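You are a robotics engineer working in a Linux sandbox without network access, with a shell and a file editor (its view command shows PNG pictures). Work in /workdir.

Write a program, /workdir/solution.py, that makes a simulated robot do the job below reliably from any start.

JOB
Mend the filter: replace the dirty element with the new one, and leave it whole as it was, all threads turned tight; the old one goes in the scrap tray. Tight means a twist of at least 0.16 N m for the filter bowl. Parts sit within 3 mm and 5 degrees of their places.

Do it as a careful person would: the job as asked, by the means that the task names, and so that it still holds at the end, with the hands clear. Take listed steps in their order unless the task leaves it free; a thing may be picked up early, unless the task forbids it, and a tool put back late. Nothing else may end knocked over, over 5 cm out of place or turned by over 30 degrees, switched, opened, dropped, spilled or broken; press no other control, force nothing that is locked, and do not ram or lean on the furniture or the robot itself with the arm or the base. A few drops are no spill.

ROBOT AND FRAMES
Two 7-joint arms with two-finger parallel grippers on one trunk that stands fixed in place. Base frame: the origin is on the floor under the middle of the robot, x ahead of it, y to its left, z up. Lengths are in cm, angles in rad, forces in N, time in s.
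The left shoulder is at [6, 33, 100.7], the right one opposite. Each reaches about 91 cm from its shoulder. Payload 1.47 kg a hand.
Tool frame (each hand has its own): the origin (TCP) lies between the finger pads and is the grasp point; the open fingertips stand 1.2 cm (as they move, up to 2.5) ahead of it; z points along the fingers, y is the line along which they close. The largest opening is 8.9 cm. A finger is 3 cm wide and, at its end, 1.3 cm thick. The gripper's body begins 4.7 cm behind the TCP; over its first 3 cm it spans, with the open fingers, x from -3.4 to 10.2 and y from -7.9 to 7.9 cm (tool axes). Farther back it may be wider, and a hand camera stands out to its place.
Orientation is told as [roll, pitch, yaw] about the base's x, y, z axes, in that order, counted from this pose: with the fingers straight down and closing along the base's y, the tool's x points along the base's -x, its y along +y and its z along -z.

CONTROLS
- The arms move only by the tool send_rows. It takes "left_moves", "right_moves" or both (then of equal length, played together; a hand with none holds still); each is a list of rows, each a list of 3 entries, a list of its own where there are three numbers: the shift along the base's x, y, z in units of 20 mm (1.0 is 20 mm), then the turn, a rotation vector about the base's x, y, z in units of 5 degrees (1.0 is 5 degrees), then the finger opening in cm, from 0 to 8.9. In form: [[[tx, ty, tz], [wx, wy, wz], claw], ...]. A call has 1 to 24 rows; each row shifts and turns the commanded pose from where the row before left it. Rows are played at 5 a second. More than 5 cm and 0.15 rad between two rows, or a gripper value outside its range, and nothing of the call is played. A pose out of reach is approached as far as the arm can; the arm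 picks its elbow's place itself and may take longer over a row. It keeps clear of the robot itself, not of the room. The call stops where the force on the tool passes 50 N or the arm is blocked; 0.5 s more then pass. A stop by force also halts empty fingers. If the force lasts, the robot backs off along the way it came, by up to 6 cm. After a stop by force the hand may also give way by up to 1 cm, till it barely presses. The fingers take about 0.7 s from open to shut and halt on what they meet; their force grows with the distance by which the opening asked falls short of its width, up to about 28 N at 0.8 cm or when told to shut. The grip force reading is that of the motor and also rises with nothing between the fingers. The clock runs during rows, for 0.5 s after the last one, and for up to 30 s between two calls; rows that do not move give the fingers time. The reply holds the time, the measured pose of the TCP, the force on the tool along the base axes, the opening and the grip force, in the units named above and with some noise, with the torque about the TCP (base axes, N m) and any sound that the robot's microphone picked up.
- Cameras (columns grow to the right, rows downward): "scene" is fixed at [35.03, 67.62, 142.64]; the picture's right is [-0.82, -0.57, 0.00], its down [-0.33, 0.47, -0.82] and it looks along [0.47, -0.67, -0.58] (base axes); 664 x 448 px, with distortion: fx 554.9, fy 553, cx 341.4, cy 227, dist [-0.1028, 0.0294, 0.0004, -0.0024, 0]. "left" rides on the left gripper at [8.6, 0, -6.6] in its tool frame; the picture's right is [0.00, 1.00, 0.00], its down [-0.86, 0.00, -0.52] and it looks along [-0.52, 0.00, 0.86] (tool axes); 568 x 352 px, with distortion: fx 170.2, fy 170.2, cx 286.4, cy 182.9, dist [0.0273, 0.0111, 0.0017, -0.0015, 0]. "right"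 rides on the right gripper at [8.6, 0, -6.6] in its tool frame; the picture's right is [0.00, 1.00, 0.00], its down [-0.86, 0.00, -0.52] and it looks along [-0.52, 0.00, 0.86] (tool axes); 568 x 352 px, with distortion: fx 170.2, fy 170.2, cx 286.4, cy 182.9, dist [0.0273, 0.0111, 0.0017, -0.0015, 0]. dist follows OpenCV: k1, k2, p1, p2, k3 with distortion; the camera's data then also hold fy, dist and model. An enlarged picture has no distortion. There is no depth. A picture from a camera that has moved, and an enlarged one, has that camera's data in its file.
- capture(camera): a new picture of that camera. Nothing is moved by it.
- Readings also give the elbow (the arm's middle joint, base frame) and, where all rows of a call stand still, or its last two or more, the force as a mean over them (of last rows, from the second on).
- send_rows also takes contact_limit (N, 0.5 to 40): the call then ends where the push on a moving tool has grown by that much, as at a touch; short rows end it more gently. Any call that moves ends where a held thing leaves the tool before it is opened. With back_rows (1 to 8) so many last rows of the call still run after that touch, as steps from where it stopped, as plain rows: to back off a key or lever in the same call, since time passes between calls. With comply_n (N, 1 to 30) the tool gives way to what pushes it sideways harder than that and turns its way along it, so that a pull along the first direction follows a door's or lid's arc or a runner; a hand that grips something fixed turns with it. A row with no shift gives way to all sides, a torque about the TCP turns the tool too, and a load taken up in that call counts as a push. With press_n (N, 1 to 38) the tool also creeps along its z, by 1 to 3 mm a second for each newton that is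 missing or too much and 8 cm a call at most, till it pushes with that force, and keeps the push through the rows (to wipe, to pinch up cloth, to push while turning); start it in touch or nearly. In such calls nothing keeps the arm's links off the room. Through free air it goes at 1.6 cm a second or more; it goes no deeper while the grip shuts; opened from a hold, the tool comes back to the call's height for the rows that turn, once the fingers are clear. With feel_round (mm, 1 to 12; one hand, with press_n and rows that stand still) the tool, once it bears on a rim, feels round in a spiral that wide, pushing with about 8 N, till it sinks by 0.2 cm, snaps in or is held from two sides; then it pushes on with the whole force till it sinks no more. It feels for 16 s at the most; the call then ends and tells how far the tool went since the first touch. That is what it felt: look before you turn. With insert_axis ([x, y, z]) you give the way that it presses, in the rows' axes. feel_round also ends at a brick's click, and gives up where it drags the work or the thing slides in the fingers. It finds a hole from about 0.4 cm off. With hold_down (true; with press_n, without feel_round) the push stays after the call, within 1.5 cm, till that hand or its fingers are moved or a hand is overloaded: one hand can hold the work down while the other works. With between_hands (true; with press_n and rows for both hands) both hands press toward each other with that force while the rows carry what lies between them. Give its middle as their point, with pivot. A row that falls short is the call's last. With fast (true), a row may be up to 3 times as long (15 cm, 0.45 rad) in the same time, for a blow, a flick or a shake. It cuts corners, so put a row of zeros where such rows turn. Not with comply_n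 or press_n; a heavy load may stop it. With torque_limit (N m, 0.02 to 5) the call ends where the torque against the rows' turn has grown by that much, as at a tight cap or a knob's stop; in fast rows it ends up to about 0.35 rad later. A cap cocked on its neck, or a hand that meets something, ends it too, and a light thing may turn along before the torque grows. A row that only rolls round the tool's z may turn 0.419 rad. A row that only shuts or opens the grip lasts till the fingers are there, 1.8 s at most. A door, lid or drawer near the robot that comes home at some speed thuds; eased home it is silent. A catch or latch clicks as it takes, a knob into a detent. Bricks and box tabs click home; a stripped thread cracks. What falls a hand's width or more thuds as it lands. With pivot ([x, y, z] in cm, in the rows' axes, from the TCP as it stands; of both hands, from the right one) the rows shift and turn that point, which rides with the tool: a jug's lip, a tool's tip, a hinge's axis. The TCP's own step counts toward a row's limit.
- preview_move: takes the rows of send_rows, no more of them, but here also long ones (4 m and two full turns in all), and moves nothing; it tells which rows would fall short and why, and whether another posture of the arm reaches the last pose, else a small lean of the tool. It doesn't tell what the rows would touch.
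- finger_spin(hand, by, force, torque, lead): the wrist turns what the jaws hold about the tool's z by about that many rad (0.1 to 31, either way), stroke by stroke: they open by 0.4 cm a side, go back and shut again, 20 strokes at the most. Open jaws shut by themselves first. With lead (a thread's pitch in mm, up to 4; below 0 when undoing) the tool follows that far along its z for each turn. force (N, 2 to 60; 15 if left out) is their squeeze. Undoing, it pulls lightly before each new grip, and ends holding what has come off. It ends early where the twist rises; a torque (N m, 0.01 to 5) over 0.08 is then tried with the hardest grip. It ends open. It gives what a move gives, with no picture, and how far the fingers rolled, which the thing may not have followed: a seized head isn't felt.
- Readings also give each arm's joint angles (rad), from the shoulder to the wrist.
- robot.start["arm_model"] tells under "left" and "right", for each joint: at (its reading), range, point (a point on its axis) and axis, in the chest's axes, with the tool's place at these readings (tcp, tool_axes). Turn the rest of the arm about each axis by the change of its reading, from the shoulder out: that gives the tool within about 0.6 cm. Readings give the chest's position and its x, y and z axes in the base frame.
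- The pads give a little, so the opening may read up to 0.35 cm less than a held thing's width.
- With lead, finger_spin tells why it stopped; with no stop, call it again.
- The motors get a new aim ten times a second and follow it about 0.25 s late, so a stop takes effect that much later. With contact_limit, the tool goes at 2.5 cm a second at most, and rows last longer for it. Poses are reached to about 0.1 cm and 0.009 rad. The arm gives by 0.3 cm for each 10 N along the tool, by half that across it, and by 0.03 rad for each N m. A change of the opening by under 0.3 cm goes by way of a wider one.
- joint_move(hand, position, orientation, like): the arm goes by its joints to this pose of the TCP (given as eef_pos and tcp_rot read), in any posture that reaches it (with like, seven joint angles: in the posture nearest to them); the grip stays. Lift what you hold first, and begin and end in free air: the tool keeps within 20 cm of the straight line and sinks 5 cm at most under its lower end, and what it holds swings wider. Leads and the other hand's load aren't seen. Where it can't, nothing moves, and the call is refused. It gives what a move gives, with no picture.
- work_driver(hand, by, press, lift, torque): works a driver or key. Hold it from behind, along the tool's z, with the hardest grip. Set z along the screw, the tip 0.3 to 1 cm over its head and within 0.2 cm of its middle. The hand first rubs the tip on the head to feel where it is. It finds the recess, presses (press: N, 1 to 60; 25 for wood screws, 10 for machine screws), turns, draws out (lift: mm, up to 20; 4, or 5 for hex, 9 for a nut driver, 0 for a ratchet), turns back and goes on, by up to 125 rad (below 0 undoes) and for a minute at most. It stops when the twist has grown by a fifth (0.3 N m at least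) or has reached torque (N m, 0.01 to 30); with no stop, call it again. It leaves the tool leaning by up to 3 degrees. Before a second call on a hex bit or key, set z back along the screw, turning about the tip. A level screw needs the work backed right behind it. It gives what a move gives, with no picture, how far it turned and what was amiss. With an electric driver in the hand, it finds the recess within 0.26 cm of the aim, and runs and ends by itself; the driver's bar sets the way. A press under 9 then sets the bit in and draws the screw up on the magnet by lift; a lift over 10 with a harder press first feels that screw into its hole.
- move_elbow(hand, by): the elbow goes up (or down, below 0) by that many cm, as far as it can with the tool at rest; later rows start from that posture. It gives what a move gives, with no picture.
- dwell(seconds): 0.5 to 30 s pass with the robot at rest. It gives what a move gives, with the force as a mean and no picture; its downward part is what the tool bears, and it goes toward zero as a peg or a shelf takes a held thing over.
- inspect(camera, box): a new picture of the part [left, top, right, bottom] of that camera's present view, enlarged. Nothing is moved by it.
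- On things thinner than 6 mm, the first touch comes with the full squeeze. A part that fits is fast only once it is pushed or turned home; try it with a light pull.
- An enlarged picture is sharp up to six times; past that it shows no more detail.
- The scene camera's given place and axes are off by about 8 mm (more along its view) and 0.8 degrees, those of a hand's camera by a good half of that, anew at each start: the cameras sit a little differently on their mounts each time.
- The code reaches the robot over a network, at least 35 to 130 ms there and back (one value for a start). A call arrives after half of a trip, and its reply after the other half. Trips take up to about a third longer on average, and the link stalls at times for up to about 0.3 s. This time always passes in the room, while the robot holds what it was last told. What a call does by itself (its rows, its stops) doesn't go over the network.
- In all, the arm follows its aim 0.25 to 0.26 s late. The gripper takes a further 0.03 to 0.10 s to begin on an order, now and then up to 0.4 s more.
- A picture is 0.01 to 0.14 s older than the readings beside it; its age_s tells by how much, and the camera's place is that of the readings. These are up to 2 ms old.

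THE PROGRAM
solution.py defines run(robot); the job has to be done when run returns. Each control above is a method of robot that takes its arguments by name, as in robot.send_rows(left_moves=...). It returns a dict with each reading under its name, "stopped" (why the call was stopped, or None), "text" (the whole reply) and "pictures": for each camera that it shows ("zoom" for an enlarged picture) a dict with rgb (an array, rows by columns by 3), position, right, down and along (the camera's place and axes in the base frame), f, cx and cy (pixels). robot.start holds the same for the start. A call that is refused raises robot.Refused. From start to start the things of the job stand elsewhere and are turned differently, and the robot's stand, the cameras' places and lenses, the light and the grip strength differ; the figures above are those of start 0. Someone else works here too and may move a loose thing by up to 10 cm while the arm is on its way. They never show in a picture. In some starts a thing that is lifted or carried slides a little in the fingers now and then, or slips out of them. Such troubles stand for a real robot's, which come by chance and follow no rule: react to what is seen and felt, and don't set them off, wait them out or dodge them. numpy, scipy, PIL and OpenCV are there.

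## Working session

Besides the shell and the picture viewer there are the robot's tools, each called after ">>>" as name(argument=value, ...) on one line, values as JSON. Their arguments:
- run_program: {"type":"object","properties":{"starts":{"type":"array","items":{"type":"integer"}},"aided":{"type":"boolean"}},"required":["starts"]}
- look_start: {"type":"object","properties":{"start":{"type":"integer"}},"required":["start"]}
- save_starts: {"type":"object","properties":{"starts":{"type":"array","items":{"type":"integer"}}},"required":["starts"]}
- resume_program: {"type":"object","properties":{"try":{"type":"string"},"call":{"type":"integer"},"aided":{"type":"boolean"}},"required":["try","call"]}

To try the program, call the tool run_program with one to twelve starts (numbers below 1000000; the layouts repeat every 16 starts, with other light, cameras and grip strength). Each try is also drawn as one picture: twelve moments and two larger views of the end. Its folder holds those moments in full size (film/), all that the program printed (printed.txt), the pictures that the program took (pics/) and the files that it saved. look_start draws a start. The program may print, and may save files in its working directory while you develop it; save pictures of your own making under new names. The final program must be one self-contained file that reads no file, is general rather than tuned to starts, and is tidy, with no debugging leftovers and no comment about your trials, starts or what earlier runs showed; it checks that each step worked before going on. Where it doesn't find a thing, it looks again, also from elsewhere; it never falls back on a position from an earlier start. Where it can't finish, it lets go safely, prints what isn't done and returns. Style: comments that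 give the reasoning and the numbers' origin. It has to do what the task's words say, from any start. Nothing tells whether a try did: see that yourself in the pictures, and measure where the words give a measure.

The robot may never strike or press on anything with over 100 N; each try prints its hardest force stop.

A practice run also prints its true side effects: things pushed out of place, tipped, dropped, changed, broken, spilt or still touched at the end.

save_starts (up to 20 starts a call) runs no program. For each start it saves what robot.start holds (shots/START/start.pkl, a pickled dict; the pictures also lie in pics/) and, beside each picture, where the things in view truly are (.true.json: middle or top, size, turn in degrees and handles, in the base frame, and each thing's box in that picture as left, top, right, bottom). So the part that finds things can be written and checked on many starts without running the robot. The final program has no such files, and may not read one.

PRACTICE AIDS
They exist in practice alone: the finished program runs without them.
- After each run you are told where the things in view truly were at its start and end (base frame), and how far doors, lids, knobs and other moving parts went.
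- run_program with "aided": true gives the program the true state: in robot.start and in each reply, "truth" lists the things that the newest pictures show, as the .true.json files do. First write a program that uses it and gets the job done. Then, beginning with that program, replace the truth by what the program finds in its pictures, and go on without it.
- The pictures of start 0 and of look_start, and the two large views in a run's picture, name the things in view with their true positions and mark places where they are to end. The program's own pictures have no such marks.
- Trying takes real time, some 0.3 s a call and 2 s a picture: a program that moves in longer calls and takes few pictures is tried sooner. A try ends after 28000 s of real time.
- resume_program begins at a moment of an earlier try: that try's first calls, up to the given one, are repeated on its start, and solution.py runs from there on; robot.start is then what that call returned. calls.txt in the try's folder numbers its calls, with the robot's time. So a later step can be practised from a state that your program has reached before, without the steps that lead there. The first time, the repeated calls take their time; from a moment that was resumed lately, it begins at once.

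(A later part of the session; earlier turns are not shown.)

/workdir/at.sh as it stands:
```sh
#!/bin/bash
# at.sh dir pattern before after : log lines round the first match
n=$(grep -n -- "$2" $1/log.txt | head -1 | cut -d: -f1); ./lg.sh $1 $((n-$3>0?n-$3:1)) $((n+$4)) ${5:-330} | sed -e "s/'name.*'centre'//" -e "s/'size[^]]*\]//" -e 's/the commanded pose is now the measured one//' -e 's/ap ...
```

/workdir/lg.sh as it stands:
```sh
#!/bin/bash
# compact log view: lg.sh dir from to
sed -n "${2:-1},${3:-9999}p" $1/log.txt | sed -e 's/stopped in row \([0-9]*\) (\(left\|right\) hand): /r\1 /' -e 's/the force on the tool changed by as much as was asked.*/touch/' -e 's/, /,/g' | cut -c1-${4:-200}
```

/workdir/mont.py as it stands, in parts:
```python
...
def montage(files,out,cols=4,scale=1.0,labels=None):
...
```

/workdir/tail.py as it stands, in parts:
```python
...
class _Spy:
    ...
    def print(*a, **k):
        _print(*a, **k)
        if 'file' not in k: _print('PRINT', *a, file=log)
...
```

```bash
cd /workdir && for s in 38 39 45; do echo == $s; ./at.sh runs/020_start$s "left the fingers" 2 42 215; done
```

```text
== 38
DROP take_bowl_off row 6 of 9
87 143.0 l put/travel/move 11 [63.98,20.79,91.96] [0.0,0.0,-1.218] F [-0.7,-0.9,-0.3] Tz -0.04 w 0.0 q [0.911,0.552,1.223,1.796]  >> heard: thud
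PRINT the bowl has left the fingers
88 144.6 l persist/recover/set_fingers 3 [63.98,20.79,91.96] [-0.002,-0.002,-1.218] F [-0.6,-0.7,-0.1] Tz 0.05 w 1.01 q [0.911,0.552,1.223,1.796]  
89 148.5 l persist/recover/probe 8 [64.12,20.92,99.84] [0.0,-0.002,-1.218] F [0.1,0.2,0.5] Tz -0.02 w 1.01 q [0.876,0.489,1.41,1.843]  
90 150.2 l persist/recover/set_fingers 3 [64.11,20.9,99.83] [0.0,-0.002,-1.218] F [-0.1,-0.3,-0.4] Tz 0.03 w 8.87 q [0.876,0.489,1.41,1.843]  
   FIT 25 spot bowl left share 0.10 [64.24,22.52,78.68] tilt 0.0 err [-0.56,-1.08,1.98] (90,-5.0) 
   FIT 26 spot bowl left share 0.26 [44.26,20.67,78.52] tilt 0.0 err [-20.54,-2.93,1.82] (90,-5.0) 
   FIT 27 spot bowl left share 0.14 [41.03,19.19,78.54] tilt 0.0 err [-23.77,-4.41,1.84] (90,-5.0) 
   FIT 28 spot bowl left share 0.19 [71.62,-0.58,78.37] tilt 0.0 err [6.82,-24.18,1.67] (90,-5.0) 
   FIT 29 spot bowl left share 0.18 [68.38,3.84,82.94] tilt 1.9 err [3.58,-19.76,6.24] (90,-5.0) 
   FIT 30 spot bowl left share 0.76 [64.84,23.8,76.6] tilt 90.0 err [0.04,0.2,-0.1] (90,-5.0) 
99 162.6 l take/travel/move 24 [64.74,24.06,99.76] [-0.002,-0.001,1.876] F [0.7,0.5,1.5] Tz 0.0 w 8.87 q [0.503,0.202,1.337,-1.236]  
100 163.7 l take/travel/move 3 [64.86,24.45,99.88] [-0.002,-0.003,1.473] F [-0.6,-0.1,-0.2] Tz 0.01 w 8.87 q [0.443,0.168,1.335,-1.623]  
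101 165.4 l take/travel/move 5 [64.88,24.59,82.28] [-0.002,-0.004,1.476] F [0.0,-0.3,0.0] Tz 0.03 w 8.87 q [0.436,0.248,0.911,-1.677]  
102 166.8 l carry/take/set_fingers 3 [64.88,24.57,82.29] [-0.002,-0.004,1.476] F [-0.7,1.5,0.4] Tz 0.03 w 7.61 q [0.436,0.248,0.911,-1.677]  
   FIT 32 spot bowl left share 0.88 [64.82,23.83,76.64] tilt 90.0 err [0.02,0.23,-0.06] (90,-5.0) 
106 169.2 l take/travel/move 1 [64.94,24.47,82.29] [-0.002,-0.004,1.476] F [-0.2,0.5,0.4] Tz 0.03 w 7.61 q [0.436,0.248,0.911,-1.676]  
107 170.0 l take/travel/move 1 [64.87,24.42,82.29] [-0.002,-0.004,1.476] F [0.2,0.0,0.4] Tz 0.0 w 7.61 q [0.438,0.246,0.909,-1.674]  
108 172.9 l carry/take/probe 12 [64.92,24.4,76.52] [-0.002,-0.004,1.476] F [-0.4,0.6,-0.4] Tz 0.02 w 7.61 q [0.408,0.276,0.796,-1.691]  
   FIT 34 spot bowl left share 0.66 [64.81,24.05,76.58] tilt 90.0 err [0.01,0.45,-0.12] (90,-5.0) 
112 176.0 l take/grip/set_fingers 3 [64.91,24.39,76.53] [-0.002,-0.002,1.476] F [0.7,0.3,-0.3] Tz -0.03 w 5.18 q [0.408,0.276,0.796,-1.691]  
113 177.3 l carry/take/probe 4 [64.86,24.44,78.52] [0.0,-0.004,1.476] F [-0.2,-0.5,-0.1] Tz -0.01 w 5.18 q [0.412,0.258,0.833,-1.682]  
114 178.4 l put/travel/move 2 [64.83,24.55,82.46] [0.0,-0.004,1.476] F [0.2,0.4,-0.8] Tz 0.0 w 5.18 q [0.442,0.25,0.916,-1.677]  
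115 181.1 l put/travel/move 11 [63.15,23.15,82.53] [0.0,-0.005,2.908] F [-0.9,-0.9,-0.6] Tz -0.01 w 5.18 q [0.686,0.431,0.937,-0.337]  
   FIT 36 check_load bowl left share 0.62 [63.65,23.04,82.57] tilt 89.9 err [-0.25,0.14,-0.13] (90,76.0) 
      INHAND true [0.77,0.03,-0.16] was [0.35,-0.0,-0.06] tool tilt 0.3
119 183.1 l carry/put/move 1 [63.03,23.12,82.53] [0.0,-0.003,2.904] F [-0.3,-0.1,-0.7] Tz -0.01 w 5.18 q [0.688,0.429,0.934,-0.339]  
120 185.6 l carry/put/probe 10 [63.19,23.14,77.79] [0.0,-0.003,2.904] F [0.4,-0.4,-0.8] Tz 0.0 w 5.18 q [0.674,0.503,0.852,-0.384]  
121 187.5 l carry/put/probe 9 [62.95,23.16,76.53] [0.0,-0.005,2.904] F [1.0,-0.8,-0.6] Tz 0.03 w 5.18 q [0.665,0.515,0.826,-0.391] STOP r7 touch
122 189.1 l put/let_go/set_fingers 3 [62.95,23.15,76.53] [0.0,-0.005,2.904] F [0.3,-0.6,-0.4] Tz -0.01 w 7.55 q [0.665,0.515,0.826,-0.391]  
123 190.2 l put/let_go/move 2 [63.19,23.04,82.36] [0.0,-0.003,2.904] F [0.2,-0.5,0.3] Tz -0.02 w 7.55 q [0.691,0.438,0.935,-0.342]  
   FIT 38 spot bowl left share 0.85 [63.66,23.33,76.65] tilt 90.0 err [-0.14,0.13,-0.05] (90,76.0) 
127 192.9 l take/travel/move 1 [63.15,23.14,82.43] [0.0,-0.005,2.904] F [0.3,-0.5,-0.6] Tz 0.0 w 7.55 q [0.691,0.436,0.935,-0.344]  
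128 193.6 l take/travel/move 1 [63.22,23.43,82.42] [0.0,-0.005,2.904] F [0.6,-0.5,-0.6] Tz -0.03 w 7.55 q [0.684,0.436,0.937,-0.349]  
129 194.8 l carry/take/set_fingers 3 [63.22,23.41,82.42] [0.0,-0.005,2.904] F [-0.4,0.8,0.6] Tz -0.02 w 7.55 q [0.686,0.436,0.937,-0.349]  
   FIT 40 spot bowl left share 0.81 [63.62,23.36,76.57] tilt 90.0 err [-0.18,0.16,-0.13] (90,76.0) 
133 197.1 l take/travel/move 1 [63.18,23.46,82.42] [-0.004,-0.001,2.897] F [0.1,-0.1,-0.4] Tz 0.04 w 7.55 q [0.688,0.433,0.929,-0.353]  
134 197.8 l take/travel/move 1 [63.18,23.47,82.29] [-0.004,-0.001,2.897] F [-0.2,0.5,-1.2] Tz -0.01 w 7.55 q [0.688,0.435,0.927,-0.354]  
135 200.8 l carry/take/probe 12 [63.15,23.52,76.6] [-0.004,-0.001,2.897] F [0.2,0.2,-0.4] Tz -0.02 w 7.55 q [0.644,0.492,0.815,-0.387]  
   FIT 42 spot bowl left share 0.80 [63.84,23.32,76.69] tilt 90.0 err [0.04,0.12,-0.01] (90,76.0) 
139 203.9 l take/grip/set_fingers 3 [63.14,23.52,76.62] [-0.004,-0.001,2.897] F [-0.4,0.2,0.2] Tz 0.0 w 5.19 q [0.644,0.49,0.815,-0.387]  
140 205.3 l carry/take/probe 4 [63.07,23.49,78.55] [-0.004,-0.001,2.897] F [0.4,-0.9,-0.5] Tz 0.02 w 5.19 q [0.675,0.489,0.855,-0.386]  
141 206.3 l put/travel/move 2 [63.09,23.38,82.64] [-0.004,-0.001,2.897] F [-0.1,0.8,-0.3] Tz -0.02 w 5.19 q [0.695,0.433,0.934,-0.351]  
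142 207.0 l put/travel/move 1 [62.89,23.09,82.67] [-0.004,-0.002,2.871] F [0.7,-0.9,0.3] Tz -0.02 w 5.19 q [0.698,0.428,0.929,-0.368]  
== 39
DROP take_bowl_off row 5 of 6
93 151.4 l put/travel/move 10 [61.5,16.08,91.65] [0.0,-0.007,-1.169] F [0.0,-0.1,-0.5] Tz -0.03 w 0.01 q [1.121,0.653,1.234,1.866]  >> heard: thud
PRINT the bowl has left the fingers
94 152.8 l persist/recover/set_fingers 3 [61.51,16.1,91.65] [0.0,-0.007,-1.169] F [0.5,0.8,0.0] Tz 0.02 w 1.01 q [1.121,0.653,1.234,1.866]  
95 156.5 l persist/recover/probe 8 [61.49,16.09,99.85] [0.0,-0.007,-1.169] F [-0.9,-0.2,0.2] Tz 0.03 w 1.01 q [1.108,0.586,1.422,1.915]  
96 158.3 l persist/recover/set_fingers 3 [61.49,16.09,99.87] [0.0,-0.007,-1.169] F [-0.3,0.1,0.4] Tz 0.0 w 8.87 q [1.108,0.586,1.424,1.915]  
   FIT 26 spot bowl left share 0.01 [62.34,14.83,78.69] tilt 0.0 err [-13.16,-19.97,1.99] (90,-36.0) 
   FIT 27 spot bowl left share 0.17 [41.7,17.13,78.37] tilt 0.0 err [-33.8,-17.67,1.67] (90,-36.0) 
   FIT 28 spot bowl left share 0.17 [38.73,16.13,78.69] tilt 0.0 err [-36.77,-18.67,1.99] (90,-36.0) 
   FIT 29 spot bowl left share 0.31 [44.7,18.5,78.41] tilt 0.0 err [-30.8,-16.3,1.71] (90,-36.0) 
   FIT 30 spot bowl left share 0.24 [68.36,4.14,83.1] tilt 3.1 err [-7.14,-30.66,6.4] (90,-36.0) 
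   FIT 31 spot bowl left share 0.84 [75.52,34.9,76.49] tilt 90.0 err [0.02,0.1,-0.21] (90,-36.0) 
105 166.7 l take/travel/move 10 [75.16,34.35,99.83] [0.049,0.04,-2.203] F [0.3,0.2,-0.9] Tz 0.0 w 8.87 q [0.218,0.62,1.618,0.747]  
106 168.4 l take/travel/move 5 [75.0,34.51,82.25] [0.004,0.0,-2.199] F [0.0,0.3,-0.4] Tz 0.03 w 8.87 q [0.353,0.696,1.278,0.642]  
107 169.8 l carry/take/set_fingers 3 [75.01,34.49,82.27] [0.004,0.0,-2.199] F [-0.1,0.0,0.3] Tz 0.0 w 7.6 q [0.353,0.696,1.278,0.642]  
   FIT 33 spot bowl left share 0.85 [75.45,34.71,76.53] tilt 90.0 err [-0.05,-0.09,-0.17] (90,-36.0) 
111 172.2 l take/travel/move 1 [75.01,34.49,82.27] [0.004,0.0,-2.199] F [-0.1,-0.3,0.0] Tz 0.0 w 7.6 q [0.354,0.696,1.278,0.642]  
112 173.0 l take/travel/move 1 [75.08,34.22,82.24] [0.004,0.0,-2.199] F [0.2,-0.8,0.5] Tz -0.02 w 7.6 q [0.356,0.695,1.279,0.646]  
113 175.9 l carry/take/probe 12 [75.09,34.18,76.5] [0.004,-0.001,-2.199] F [-0.5,0.0,0.6] Tz -0.01 w 7.6 q [0.347,0.716,1.18,0.635]  
   FIT 35 spot bowl left share 0.74 [75.56,34.88,76.61] tilt 90.0 err [0.06,0.08,-0.09] (90,-36.0) 
117 179.1 l take/grip/set_fingers 3 [75.1,34.18,76.54] [0.004,0.0,-2.199] F [0.4,-1.4,0.2] Tz 0.0 w 5.24 q [0.347,0.716,1.18,0.635]  
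118 180.4 l carry/take/probe 4 [75.0,34.4,78.61] [0.004,0.0,-2.199] F [-0.7,-1.1,-1.3] Tz 0.0 w 5.24 q [0.349,0.7,1.208,0.637]  
119 182.4 l put/travel/move 3 [74.93,34.38,84.22] [0.004,0.0,-2.199] F [-0.5,0.4,-1.2] Tz 0.0 w 5.24 q [0.358,0.696,1.318,0.646]  
120 185.0 l put/travel/move 10 [60.54,16.46,84.23] [0.0,-0.001,2.871] F [0.5,0.6,-1.1] Tz 0.0 w 5.24 q [0.873,0.435,0.955,-0.257]  
121 185.8 l put/travel/move 1 [60.57,16.36,82.77] [0.0,0.0,2.871] F [0.9,-0.5,-0.3] Tz -0.01 w 5.24 q [0.862,0.45,0.923,-0.265]  
   FIT 37 check_load bowl left share 0.80 [61.22,16.23,82.77] tilt 90.0 err [-0.08,0.13,-0.13] (90,-105.0) 
      INHAND true [0.79,0.04,-0.14] was [0.83,-0.0,-0.07] tool tilt 0.0
125 187.7 l carry/put/move 1 [60.8,16.23,82.83] [0.0,0.0,2.871] F [0.9,0.0,-1.1] Tz 0.01 w 5.24 q [0.878,0.469,0.935,-0.276]  
126 190.3 l carry/put/probe 10 [60.82,16.15,78.06] [0.0,0.0,2.871] F [0.0,-0.1,-1.0] Tz 0.01 w 5.24 q [0.836,0.522,0.845,-0.305]  
127 192.5 l carry/put/probe 9 [60.85,16.14,76.53] [0.0,0.0,2.869] F [0.1,-0.3,-0.4] Tz 0.0 w 5.24 q [0.82,0.538,0.817,-0.314] STOP r8 touch
128 194.1 l put/let_go/set_fingers 3 [60.79,16.21,76.53] [0.0,0.0,2.869] F [-0.3,0.7,0.6] Tz 0.0 w 7.58 q [0.82,0.538,0.815,-0.316]  
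129 195.1 l put/let_go/move 2 [60.8,16.37,82.31] [-0.002,0.0,2.871] F [0.7,1.0,-0.6] Tz -0.04 w 7.58 q [0.852,0.454,0.916,-0.269]  
   FIT 39 spot bowl left share 0.88 [61.44,16.37,76.55] tilt 90.0 err [-0.16,0.17,-0.15] (90,-105.0) 
133 197.8 l take/travel/move 1 [60.76,16.29,82.31] [-0.002,0.0,2.869] F [0.0,0.1,-0.5] Tz -0.01 w 7.58 q [0.852,0.454,0.916,-0.267]  
134 198.6 l take/travel/move 1 [60.78,16.61,82.29] [0.0,0.0,2.871] F [0.9,-0.7,-0.2] Tz 0.01 w 7.58 q [0.848,0.454,0.916,-0.272]  
135 199.7 l carry/take/set_fingers 3 [60.78,16.59,82.29] [0.0,0.0,2.869] F [-0.3,-0.1,0.4] Tz -0.03 w 7.58 q [0.848,0.454,0.916,-0.271]  
   FIT 41 spot bowl left share 0.87 [61.47,16.36,76.58] tilt 90.0 err [-0.13,0.16,-0.12] (90,-105.0) 
139 202.2 l take/travel/move 1 [60.78,16.58,82.29] [0.0,0.0,2.869] F [1.0,0.5,-0.3] Tz -0.03 w 7.58 q [0.848,0.454,0.916,-0.271]  
140 202.9 l take/travel/move 1 [60.85,16.49,82.3] [0.0,0.0,2.871] F [-0.3,-0.2,-0.3] Tz 0.01 w 7.58 q [0.846,0.454,0.918,-0.271]  
141 205.9 l carry/take/probe 12 [60.92,16.58,76.59] [0.0,0.0,2.871] F [0.0,-0.1,-0.4] Tz 0.02 w 7.58 q [0.796,0.517,0.81,-0.309]  
   FIT 43 spot bowl left share 0.74 [61.61,16.32,76.58] tilt 90.0 err [0.01,0.12,-0.12] (90,-105.0) 
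145 209.0 l take/grip/set_fingers 3 [60.92,16.57,76.62] [0.0,0.0,2.869] F [0.1,0.5,0.5] Tz -0.01 w 5.25 q [0.796,0.515,0.81,-0.309]  
146 210.4 l carry/take/probe 4 [60.79,16.47,78.62] [-0.002,0.0,2.869] F [-0.3,-0.3,-0.4] Tz -0.02 w 5.25 q [0.834,0.51,0.85,-0.304]  
147 211.4 l put/travel/move 2 [60.94,16.58,82.58] [0.0,0.0,2.869] F [-0.2,0.6,-2.2] Tz 0.02 w 5.25 q [0.848,0.454,0.927,-0.272]  
148 212.2 l put/travel/move 1 [60.87,16.23,82.6] [-0.002,0.0,2.869] F [-0.4,0.1,-0.6] Tz -0.02 w 5.25 q [0.853,0.452,0.927,-0.265]  
== 45
DROP take_bowl_off row 4 of 6
87 146.8 l put/travel/move 9 [67.41,22.09,91.73] [0.0,0.0,-1.11] F [-0.3,-0.5,-0.9] Tz 0.02 w 0.0 q [0.799,0.632,1.306,1.866]  >> heard: thud
PRINT the bowl has left the fingers
88 148.4 l persist/recover/set_fingers 3 [67.41,22.09,91.73] [0.0,0.0,-1.108] F [0.5,-0.5,-0.4] Tz -0.01 w 1.01 q [0.799,0.632,1.306,1.866]  
89 152.2 l persist/recover/probe 8 [67.53,22.11,99.77] [0.0,0.0,-1.108] F [-0.5,0.6,0.3] Tz 0.02 w 1.01 q [0.737,0.578,1.497,1.918]  
90 154.1 l persist/recover/set_fingers 3 [67.54,22.09,99.75] [0.0,0.0,-1.11] F [-0.3,0.5,-0.6] Tz -0.02 w 8.88 q [0.737,0.578,1.499,1.918]  
   FIT 25 spot bowl left share 0.03 [66.01,20.74,78.71] tilt 0.0 err [10.31,19.64,2.01] (90,65.0) 
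   FIT 26 spot bowl left share 0.24 [45.44,21.21,78.4] tilt 0.0 err [-10.26,20.11,1.7] (90,65.0) 
   FIT 27 spot bowl left share 0.22 [41.65,19.32,78.57] tilt 0.0 err [-14.05,18.22,1.87] (90,65.0) 
   FIT 28 spot bowl left share 0.28 [82.92,27.76,78.71] tilt 0.0 err [27.22,26.66,2.01] (90,65.0) 
   FIT 29 spot bowl left share 0.18 [68.66,8.84,83.36] tilt 2.9 err [12.96,7.74,6.66] (90,65.0) 
   FIT 30 spot bowl left share 0.74 [55.45,1.01,76.61] tilt 90.0 err [-0.25,-0.09,-0.09] (90,65.0) 
99 165.7 l take/travel/move 24 [57.41,5.53,99.82] [0.002,-0.002,-3.095] F [0.5,0.4,-0.5] Tz -0.03 w 8.88 q [0.986,0.272,1.333,0.37]  
100 167.5 l take/travel/move 6 [54.83,1.31,99.81] [-0.002,0.005,2.683] F [-0.6,0.6,-0.3] Tz -0.02 w 8.88 q [0.995,0.211,1.311,-0.016]  
101 169.1 l take/travel/move 5 [55.09,1.51,82.49] [0.0,0.002,2.684] F [0.3,-0.5,-0.3] Tz 0.02 w 8.88 q [1.0,0.356,0.913,-0.112]  
102 170.5 l carry/take/set_fingers 3 [55.04,1.47,82.36] [0.0,0.0,2.684] F [-0.2,-0.4,-0.3] Tz -0.01 w 7.55 q [1.002,0.356,0.911,-0.112]  
   FIT 32 spot bowl left share 0.85 [55.49,1.23,76.6] tilt 90.0 err [-0.21,0.13,-0.1] (90,65.0) 
106 173.2 l take/travel/move 1 [54.99,1.61,82.4] [-0.002,0.0,2.684] F [-0.4,-0.8,0.5] Tz 0.0 w 7.55 q [1.002,0.354,0.909,-0.113]  
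107 174.0 l take/travel/move 1 [54.99,1.6,82.4] [0.0,0.0,2.684] F [0.6,0.2,0.8] Tz 0.01 w 7.55 q [1.002,0.354,0.909,-0.113]  
108 177.0 l carry/take/probe 12 [54.85,1.57,76.63] [-0.002,0.0,2.684] F [0.7,-0.7,0.2] Tz -0.01 w 7.55 q [0.965,0.401,0.794,-0.14]  
   FIT 34 spot bowl left share 0.84 [55.38,1.31,76.6] tilt 90.0 err [-0.32,0.21,-0.1] (90,65.0) 
112 180.5 l take/grip/set_fingers 3 [54.84,1.56,76.67] [-0.002,0.0,2.684] F [-0.8,0.1,0.0] Tz 0.04 w 5.2 q [0.967,0.401,0.794,-0.14]  
113 181.9 l carry/take/probe 4 [54.87,1.53,78.75] [0.0,0.0,2.684] F [-0.4,0.6,-0.5] Tz -0.05 w 5.2 q [0.974,0.379,0.833,-0.126]  
114 184.3 l put/travel/move 5 [54.82,1.6,88.92] [-0.002,0.0,2.684] F [-0.2,0.0,-1.1] Tz -0.02 w 5.2 q [1.028,0.293,1.051,-0.073]  
115 187.1 l put/travel/move 11 [66.82,22.18,88.86] [-0.004,0.002,2.625] F [0.3,0.1,0.3] Tz -0.02 w 5.15 q [0.597,0.36,1.127,-0.548]  
116 188.3 l put/travel/move 3 [66.95,22.29,83.02] [-0.004,0.002,2.626] F [-0.2,-0.2,1.0] Tz 0.01 w 5.15 q [0.574,0.394,1.004,-0.571]  
   FIT 36 check_load bowl left share 0.80 [67.65,21.82,82.66] tilt 90.0 err [-0.15,0.02,-0.04] (86,45.0) 
      INHAND true [0.98,-0.01,0.27] was [0.6,0.0,0.07] tool tilt 0.3
120 190.5 l carry/put/move 1 [66.7,22.42,83.29] [-0.004,0.002,2.626] F [0.0,-0.1,-0.3] Tz -0.02 w 5.15 q [0.579,0.389,1.004,-0.571]  
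121 193.1 l carry/put/probe 10 [66.61,22.58,78.27] [-0.004,0.002,2.626] F [0.2,0.2,-0.5] Tz 0.01 w 5.15 q [0.572,0.445,0.909,-0.606]  
122 195.7 l carry/put/probe 9 [66.76,22.54,76.79] [-0.004,0.009,2.628] F [0.0,-0.1,-0.5] Tz -0.03 w 5.15 q [0.56,0.457,0.874,-0.611] STOP r9 touch
123 197.5 l put/let_go/set_fingers 3 [66.71,22.51,76.81] [0.002,0.001,2.629] F [0.3,0.2,0.0] Tz 0.0 w 7.56 q [0.557,0.456,0.888,-0.611]  
124 198.5 l put/let_go/move 2 [66.8,22.44,82.17] [0.002,0.001,2.629] F [0.3,-0.3,-0.3] Tz 0.0 w 7.56 q [0.571,0.403,0.988,-0.579]  
   FIT 38 spot bowl left share 0.87 [67.34,22.07,76.66] tilt 90.0 err [-0.26,0.07,-0.04] (90,63.0) 
128 201.6 l take/travel/move 1 [66.82,22.47,82.36] [0.002,0.001,2.629] F [0.5,0.0,-0.2] Tz 0.0 w 7.56 q [0.569,0.401,0.991,-0.578]  
129 202.4 l take/travel/move 1 [66.75,22.31,82.35] [0.007,-0.005,2.615] F [-0.4,0.5,0.3] Tz -0.03 w 7.56 q [0.564,0.4,1.004,-0.588]  
130 203.6 l carry/take/set_fingers 3 [66.75,22.3,82.36] [0.007,-0.005,2.615] F [0.4,-0.1,-0.4] Tz 0.0 w 7.56 q [0.565,0.4,1.004,-0.588]  
   FIT 40 spot bowl left share 0.84 [67.28,22.1,76.56] tilt 90.0 err [-0.32,0.1,-0.14] (90,63.0) 
134 206.3 l take/travel/move 1 [66.75,22.3,82.36] [0.007,-0.005,2.615] F [-0.1,-0.3,-0.1] Tz -0.05 w 7.56 q [0.564,0.4,1.004,-0.588]  
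135 207.1 l take/travel/move 1 [66.74,22.44,82.27] [0.007,-0.005,2.615] F [0.4,-0.4,-0.4] Tz -0.01 w 7.56 q [0.564,0.4,1.002,-0.592]  
136 210.1 l carry/take/probe 12 [66.77,22.4,76.35] [0.007,-0.005,2.615] F [0.1,0.2,-0.1] Tz -0.03 w 7.56 q [0.534,0.436,0.89,-0.613]  
   FIT 42 spot bowl left share 0.68 [67.17,22.17,76.61] tilt 90.0 err [-0.43,0.17,-0.09] (90,63.0) 
140 214.1 l take/grip/set_fingers 3 [66.75,22.37,76.37] [0.007,-0.005,2.615] F [-0.3,0.2,0.2] Tz 0.01 w 5.15 q [0.534,0.436,0.89,-0.611]  
141 215.5 l carry/take/probe 4 [66.69,22.4,78.49] [0.007,-0.004,2.612] F [0.3,0.1,-1.4] Tz -0.02 w 5.15 q [0.541,0.417,0.925,-0.602]  
142 216.6 l put/travel/move 2 [66.66,22.43,82.37] [0.007,-0.006,2.615] F [0.5,0.6,-0.1] Tz -0.01 w 5.15 q [0.574,0.407,1.004,-0.595]  
```

```bash
cd /workdir && ls runs/020_start32/film; cat mont.py; python3 - <<'E'
import cv2,glob
from mont import montage
ims=[]
for s in (32,33,34,38,39,43,45,46,47):
    f=sorted(glob.glob(f'runs/020_start{s}/film/*'))
    ims.append(cv2.imread([x for x in f if 'end' in x or 1][-1]))
    print(f[-3:],ims[-1].shape)
montage(ims,'v/a.png',3,.7)
E
```

```text
00_0s.png
01_17s.png
02_34s.png
03_56s.png
04_76s.png
05_96s.png
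06_107s.png
07_131s.png
08_155s.png
09_182s.png
10_219s.png
11_260s.png
import sys,cv2,numpy as np
def montage(files,out,cols=4,scale=1.0,labels=None):
    ims=[cv2.imread(f) if isinstance(f,str) else f for f in files]
    ims=[cv2.resize(i,None,fx=scale,fy=scale,interpolation=cv2.INTER_AREA if scale<1 else cv2.INTER_CUBIC) for i in ims]
    h=max(i.shape[0] for i in ims);w=max(i.shape[1] for i in ims)
    rows=(len(ims)+cols-1)//cols
    M=np.zeros((rows*h,cols*w,3),np.uint8)
    for k,i in enumerate(ims):
        r,c=divmod(k,cols);M[r*h:r*h+i.shape[0],c*w:c*w+i.shape[1]]=i
        t=labels[k] if labels else (files[k][-28:] if isinstance(files[k],str) else str(k))
        cv2.putText(M,t,(c*w+3,r*h+14),0,0.45,(0,255,255),1)
    cv2.imwrite(out,M)
if __name__=='__main__':
    montage(sys.argv[4:],sys.argv[1],int(sys.argv[2]),float(sys.argv[3]))
['runs/020_start32/film/09_182s.png', 'runs/020_start32/film/10_219s.png', 'runs/020_start32/film/11_260s.png'] (400, 640, 3)
['runs/020_start33/film/09_224s.png', 'runs/020_start33/film/10_282s.png', 'runs/020_start33/film/11_330s.png'] (400, 640, 3)
['runs/020_start34/film/09_169s.png', 'runs/020_start34/film/10_188s.png', 'runs/020_start34/film/11_210s.png'] (400, 640, 3)
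['runs/020_start38/film/09_271s.png', 'runs/020_start38/film/10_318s.png', 'runs/020_start38/film/11_387s.png'] (400, 640, 3)
['runs/020_start39/film/09_268s.png', 'runs/020_start39/film/10_314s.png', 'runs/020_start39/film/11_378s.png'] (400, 640, 3)
['runs/020_start43/film/09_188s.png', 'runs/020_start43/film/10_227s.png', 'runs/020_start43/film/11_258s.png'] (400, 640, 3)
['runs/020_start45/film/09_275s.png', 'runs/020_start45/film/10_323s.png', 'runs/020_start45/film/11_397s.png'] (400, 640, 3)
['runs/020_start46/film/09_126s.png', 'runs/020_start46/film/10_151s.png', 'runs/020_start46/film/11_168s.png'] (400, 640, 3)
['runs/020_start47/film/09_223s.png', 'runs/020_start47/film/10_267s.png', 'runs/020_start47/film/11_311s.png'] (400, 640, 3)
```

```bash
cd /workdir && for d in $(grep -l "left the fingers" runs/0[01]*/log.txt); do d=$(dirname $d); echo == $d; ./at.sh $d "left the fingers" 5 9 200 | grep -v "recover"; done
```

```text
== runs/018_start35
89 144.7 l put/travel/move 3 [56.65,8.12,85.34] [0.0,-0.002,-1.635] F [0.3,-0.1,0.0] Tz 0.0 w 5.17 q [1.197,0.565,1.016,1.597]  
   FIT 25 check_load bowl left share 0.86 [56.77,8.15,83.58] tilt 0.3 err [0.17,0.05,0.18] (0,-60.0) 
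      INHAND true [0.02,-0.04,1.99] was [-0.03,0.0,0.67] tool tilt 0.1
93 146.6 l carry/put/move 1 [56.42,7.98,86.56] [0.002,-0.002,-1.635] F [-0.5,0.2,-1.0] Tz 0.03 w 5.17 q [1.215,0.546,1.033,1.613]  
94 148.7 l carry/put/probe 10 [56.45,7.95,83.95] [0.0,-0.004,-1.635] F [-2.3,1.2,4.7] Tz -0.02 w 1.4 q [1.187,0.579,0.986,1.593] STOP r8 touch
PRINT the bowl has left the fingers
   FIT 27 spot bowl left share 0.92 [56.54,8.01,78.67] tilt 0.0 err [0.14,0.01,0.17] (0,-94.0) 
PRINT done: take the bowl off
101 163.0 l park/travel/move 4 [56.15,8.06,105.37] [0.007,0.0,-1.635] F [0.3,0.4,-0.1] Tz -0.01 w 8.88 q [1.222,0.368,1.47,1.735]  
102 165.9 l park/travel/move 8 [41.88,32.67,105.25] [0.007,0.009,-1.203] F [-0.2,0.1,0.1] Tz -0.02 w 8.88 q [1.112,-0.478,1.491,2.41]  
103 173.1 l travel/park/unfold 0 [41.99,33.03,105.69] [-0.002,-0.002,0.4] F [0.0,0.1,-0.7] Tz 0.0 w 8.88 q [0.185,-0.061,1.368,-2.683]  
104 178.0 r take/travel/move 21 [68.38,9.02,105.86] [0.016,0.37,-2.358] F [0.3,-0.8,0.8] Tz 0.0 w 8.86 q [0.562,0.031,1.288,-0.204]  
== runs/018_start39
   FIT 41 spot new element left share 0.99 [65.14,32.18,76.54] tilt 0.0 err [0.04,0.08,0.04] (0,103.0) 
150 230.8 l take/grip/set_fingers 3 [65.05,32.08,79.37] [-0.004,0.0,0.526] F [-0.2,0.8,0.2] Tz 0.0 w 3.0 q [0.141,0.12,0.824,-2.679]  
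151 232.2 l carry/take/probe 4 [65.14,32.21,81.27] [-0.002,0.0,0.526] F [0.4,0.5,-0.8] Tz 0.0 w 3.0 q [0.14,0.112,0.867,-2.674]  
152 233.7 l put/travel/move 3 [65.01,32.46,88.2] [-0.004,0.0,0.526] F [-0.6,0.8,0.0] Tz 0.0 w 3.0 q [0.131,0.084,1.018,-2.662]  
153 236.5 l put/travel/move 12 [67.74,8.53,88.6] [-0.009,0.005,0.077] F [0.3,-0.6,-0.2] Tz -0.03 w 0.0 q [0.361,-0.002,1.206,-2.688] STOP r12 the held thing left the tool; the commanded pose is now th
PRINT the new element has left the fingers
   FIT 43 spot new element left share 0.06 [69.3,7.65,76.57] tilt 0.0 err [5.1,-10.05,0.07] (0,67.0) 
   FIT 44 spot new element left share 0.94 [64.1,17.68,76.7] tilt 0.0 err [-0.1,-0.02,0.2] (0,67.0) 
161 252.0 l take/travel/move 3 [64.05,17.99,96.77] [-0.002,-0.005,0.258] F [0.0,0.0,-0.6] Tz 0.0 w 8.83 q [0.26,0.002,1.244,-2.632]  
162 254.1 l take/travel/move 4 [63.96,18.15,82.85] [-0.002,-0.005,0.258] F [0.6,-0.4,0.4] Tz 0.0 w 8.83 q [0.278,0.019,0.902,-2.644]  
163 255.7 l carry/take/set_fingers 3 [63.96,18.16,82.84] [-0.002,-0.005,0.258] F [-0.2,-0.3,0.0] Tz 0.0 w 5.35 q [0.278,0.021,0.902,-2.644]  
   FIT 46 spot new element left share 0.94 [64.1,17.76,76.65] tilt 0.0 err [-0.1,0.06,0.15] (0,67.0) 
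== runs/018_start40
   FIT 54 spot new element left share 0.99 [59.39,19.8,76.58] tilt 0.0 err [-0.01,0.1,0.08] (0,-43.0) 
192 291.9 l take/grip/set_fingers 3 [59.39,19.84,79.29] [-0.004,-0.002,2.875] F [-0.1,0.8,-0.1] Tz -0.01 w 3.08 q [0.209,-0.031,0.745,-0.003]  
193 293.2 l carry/take/probe 4 [59.37,19.87,81.33] [-0.004,-0.002,2.875] F [0.5,0.0,-1.0] Tz 0.01 w 3.08 q [0.208,-0.03,0.789,-0.005]  
194 294.6 l put/travel/move 3 [59.24,19.93,88.22] [-0.004,-0.003,2.875] F [-0.4,-0.1,-0.5] Tz -0.03 w 3.08 q [0.204,-0.023,0.955,-0.01]  
195 296.7 l put/travel/move 6 [68.49,8.92,88.4] [-0.005,0.0,3.133] F [-0.6,0.4,0.2] Tz -0.01 w 0.0 q [0.356,-0.023,1.225,0.37] STOP r6 the held thing left the tool; the commanded pose is now the measu
PRINT the new element has left the fingers
   FIT 56 spot new element left share 0.04 [68.7,9.01,81.89] tilt 0.1 err [5.5,-11.09,6.29] (90,4.0) 
   FIT 57 spot new element left share 0.14 [64.18,-21.2,76.39] tilt 0.0 err [0.98,-41.3,0.79] (90,4.0) 
   FIT 58 spot new element left share 0.09 [52.71,30.59,76.69] tilt 0.0 err [-10.49,10.49,1.09] (90,4.0) 
   FIT 59 spot new element left share 0.02 [68.54,9.16,81.41] tilt 0.0 err [5.34,-10.94,5.81] (90,4.0) 
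   FIT 60 spot new element left share 0.78 [63.2,20.39,75.33] tilt 90.0 err [-0.0,0.29,-0.27] (90,4.0) 
206 314.5 l take/travel/move 21 [62.91,24.24,96.37] [0.005,1.119,1.63] F [-0.8,-0.3,0.2] Tz -0.01 w 8.85 q [-0.621,0.911,1.288,-2.1]  
== runs/019_start35
83 134.4 l grip_bowl/grip/set_fingers 3 [68.49,8.99,84.21] [0.003,-0.002,0.281] F [0.8,3.0,3.2] Tz -0.01 w 5.17 q [0.375,0.007,1.126,-2.496]  
84 138.4 l unscrew/wind/roll 17 [68.47,8.92,84.33] [0.005,0.007,-1.345] F [1.4,2.4,1.4] Tz -0.02 w 5.17 q [0.819,0.661,1.251,1.862]  
85 139.9 l take_bowl_off/unscrew/probe 5 [68.59,8.87,85.9] [0.002,0.002,-1.353] F [0.1,0.8,0.4] Tz 0.02 w 5.17 q [0.806,0.651,1.285,1.864]  
86 142.1 l put/travel/move 3 [68.49,8.93,91.68] [0.0,0.005,-1.352] F [-0.5,0.0,-0.3] Tz 0.02 w 5.17 q [0.789,0.635,1.419,1.887]  
87 147.3 l put/travel/move 19 [56.54,7.9,91.95] [0.003,0.0,2.307] F [0.9,0.0,-0.6] Tz 0.02 w 0.02 q [0.878,0.209,1.086,-0.511] STOP r19 the held thing left the tool; the commanded pose is now the meas
PRINT the bowl has left the fingers
   FIT 25 spot bowl left share 0.00 [55.18,7.76,78.4] tilt 0.0 err [9.38,20.76,75.7] (90,31.0) 
   FIT 26 spot bowl left share 0.26 [44.4,1.41,78.39] tilt 0.0 err [-1.4,14.41,75.69] (90,31.0) 
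   FIT 27 spot bowl left share 0.19 [40.82,1.3,78.72] tilt 0.0 err [-4.98,14.3,76.02] (90,31.0) 
   FIT 28 spot bowl left share 0.15 [29.2,30.03,78.7] tilt 0.0 err [-16.6,43.03,76.0] (90,31.0) 
   FIT 29 spot bowl left share 0.19 [68.68,9.0,83.87] tilt 2.0 err [22.88,22.0,81.17] (90,31.0) 
   FIT 30 spot bowl left share 0.12 [40.66,1.44,76.58] tilt 90.0 err [-5.14,14.44,73.88] (90,31.0) 
== runs/019_start48
146 220.3 l carry/take/probe 11 [73.05,20.61,77.39] [0.003,-0.004,0.269] F [-0.7,-0.3,0.6] Tz 0.01 w 5.25 q [0.232,0.075,1.035,-2.724]  
   FIT 41 spot new element left share 0.98 [72.96,20.54,76.66] tilt 0.0 err [0.06,0.04,0.16] (0,51.0) 
150 223.1 l take/grip/set_fingers 3 [73.04,20.61,77.36] [0.003,-0.004,0.269] F [-0.8,0.1,0.2] Tz 0.02 w 3.07 q [0.234,0.075,1.033,-2.724]  
151 224.4 l carry/take/probe 4 [73.0,20.57,79.37] [0.003,-0.002,0.269] F [-0.9,-0.5,-0.3] Tz 0.01 w 3.07 q [0.232,0.068,1.07,-2.721]  
152 226.0 l put/travel/move 4 [72.98,20.48,87.01] [-0.002,0.002,0.269] F [1.2,0.1,0.3] Tz -0.03 w 0.0 q [0.22,0.056,1.234,-2.714]  
PRINT the new element has left the fingers
   FIT 43 spot new element left share 0.95 [74.23,21.12,76.47] tilt 0.0 err [0.13,0.02,-0.03] (0,59.0) 
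159 237.2 l take/travel/move 1 [74.24,21.05,94.89] [-0.003,0.002,0.268] F [-0.3,0.1,1.1] Tz -0.03 w 8.83 q [0.204,0.086,1.546,-2.726]  
160 238.7 l take/travel/move 4 [74.27,21.08,82.53] [-0.002,0.002,0.269] F [0.3,-0.3,0.1] Tz 0.03 w 8.83 q [0.213,0.072,1.185,-2.731]  
161 240.3 l carry/take/set_fingers 3 [74.27,21.1,82.5] [-0.002,0.002,0.269] F [-0.3,0.4,1.1] Tz 0.05 w 5.25 q [0.213,0.072,1.185,-2.731]  
   FIT 45 spot new element left share 0.97 [74.18,21.15,76.59] tilt 0.0 err [0.08,0.05,0.09] (0,59.0) 
165 242.2 l take/travel/move 1 [74.26,21.12,82.75] [-0.002,0.002,0.269] F [-0.1,0.1,0.4] Tz -0.02 w 5.25 q [0.213,0.072,1.187,-2.731]  
```

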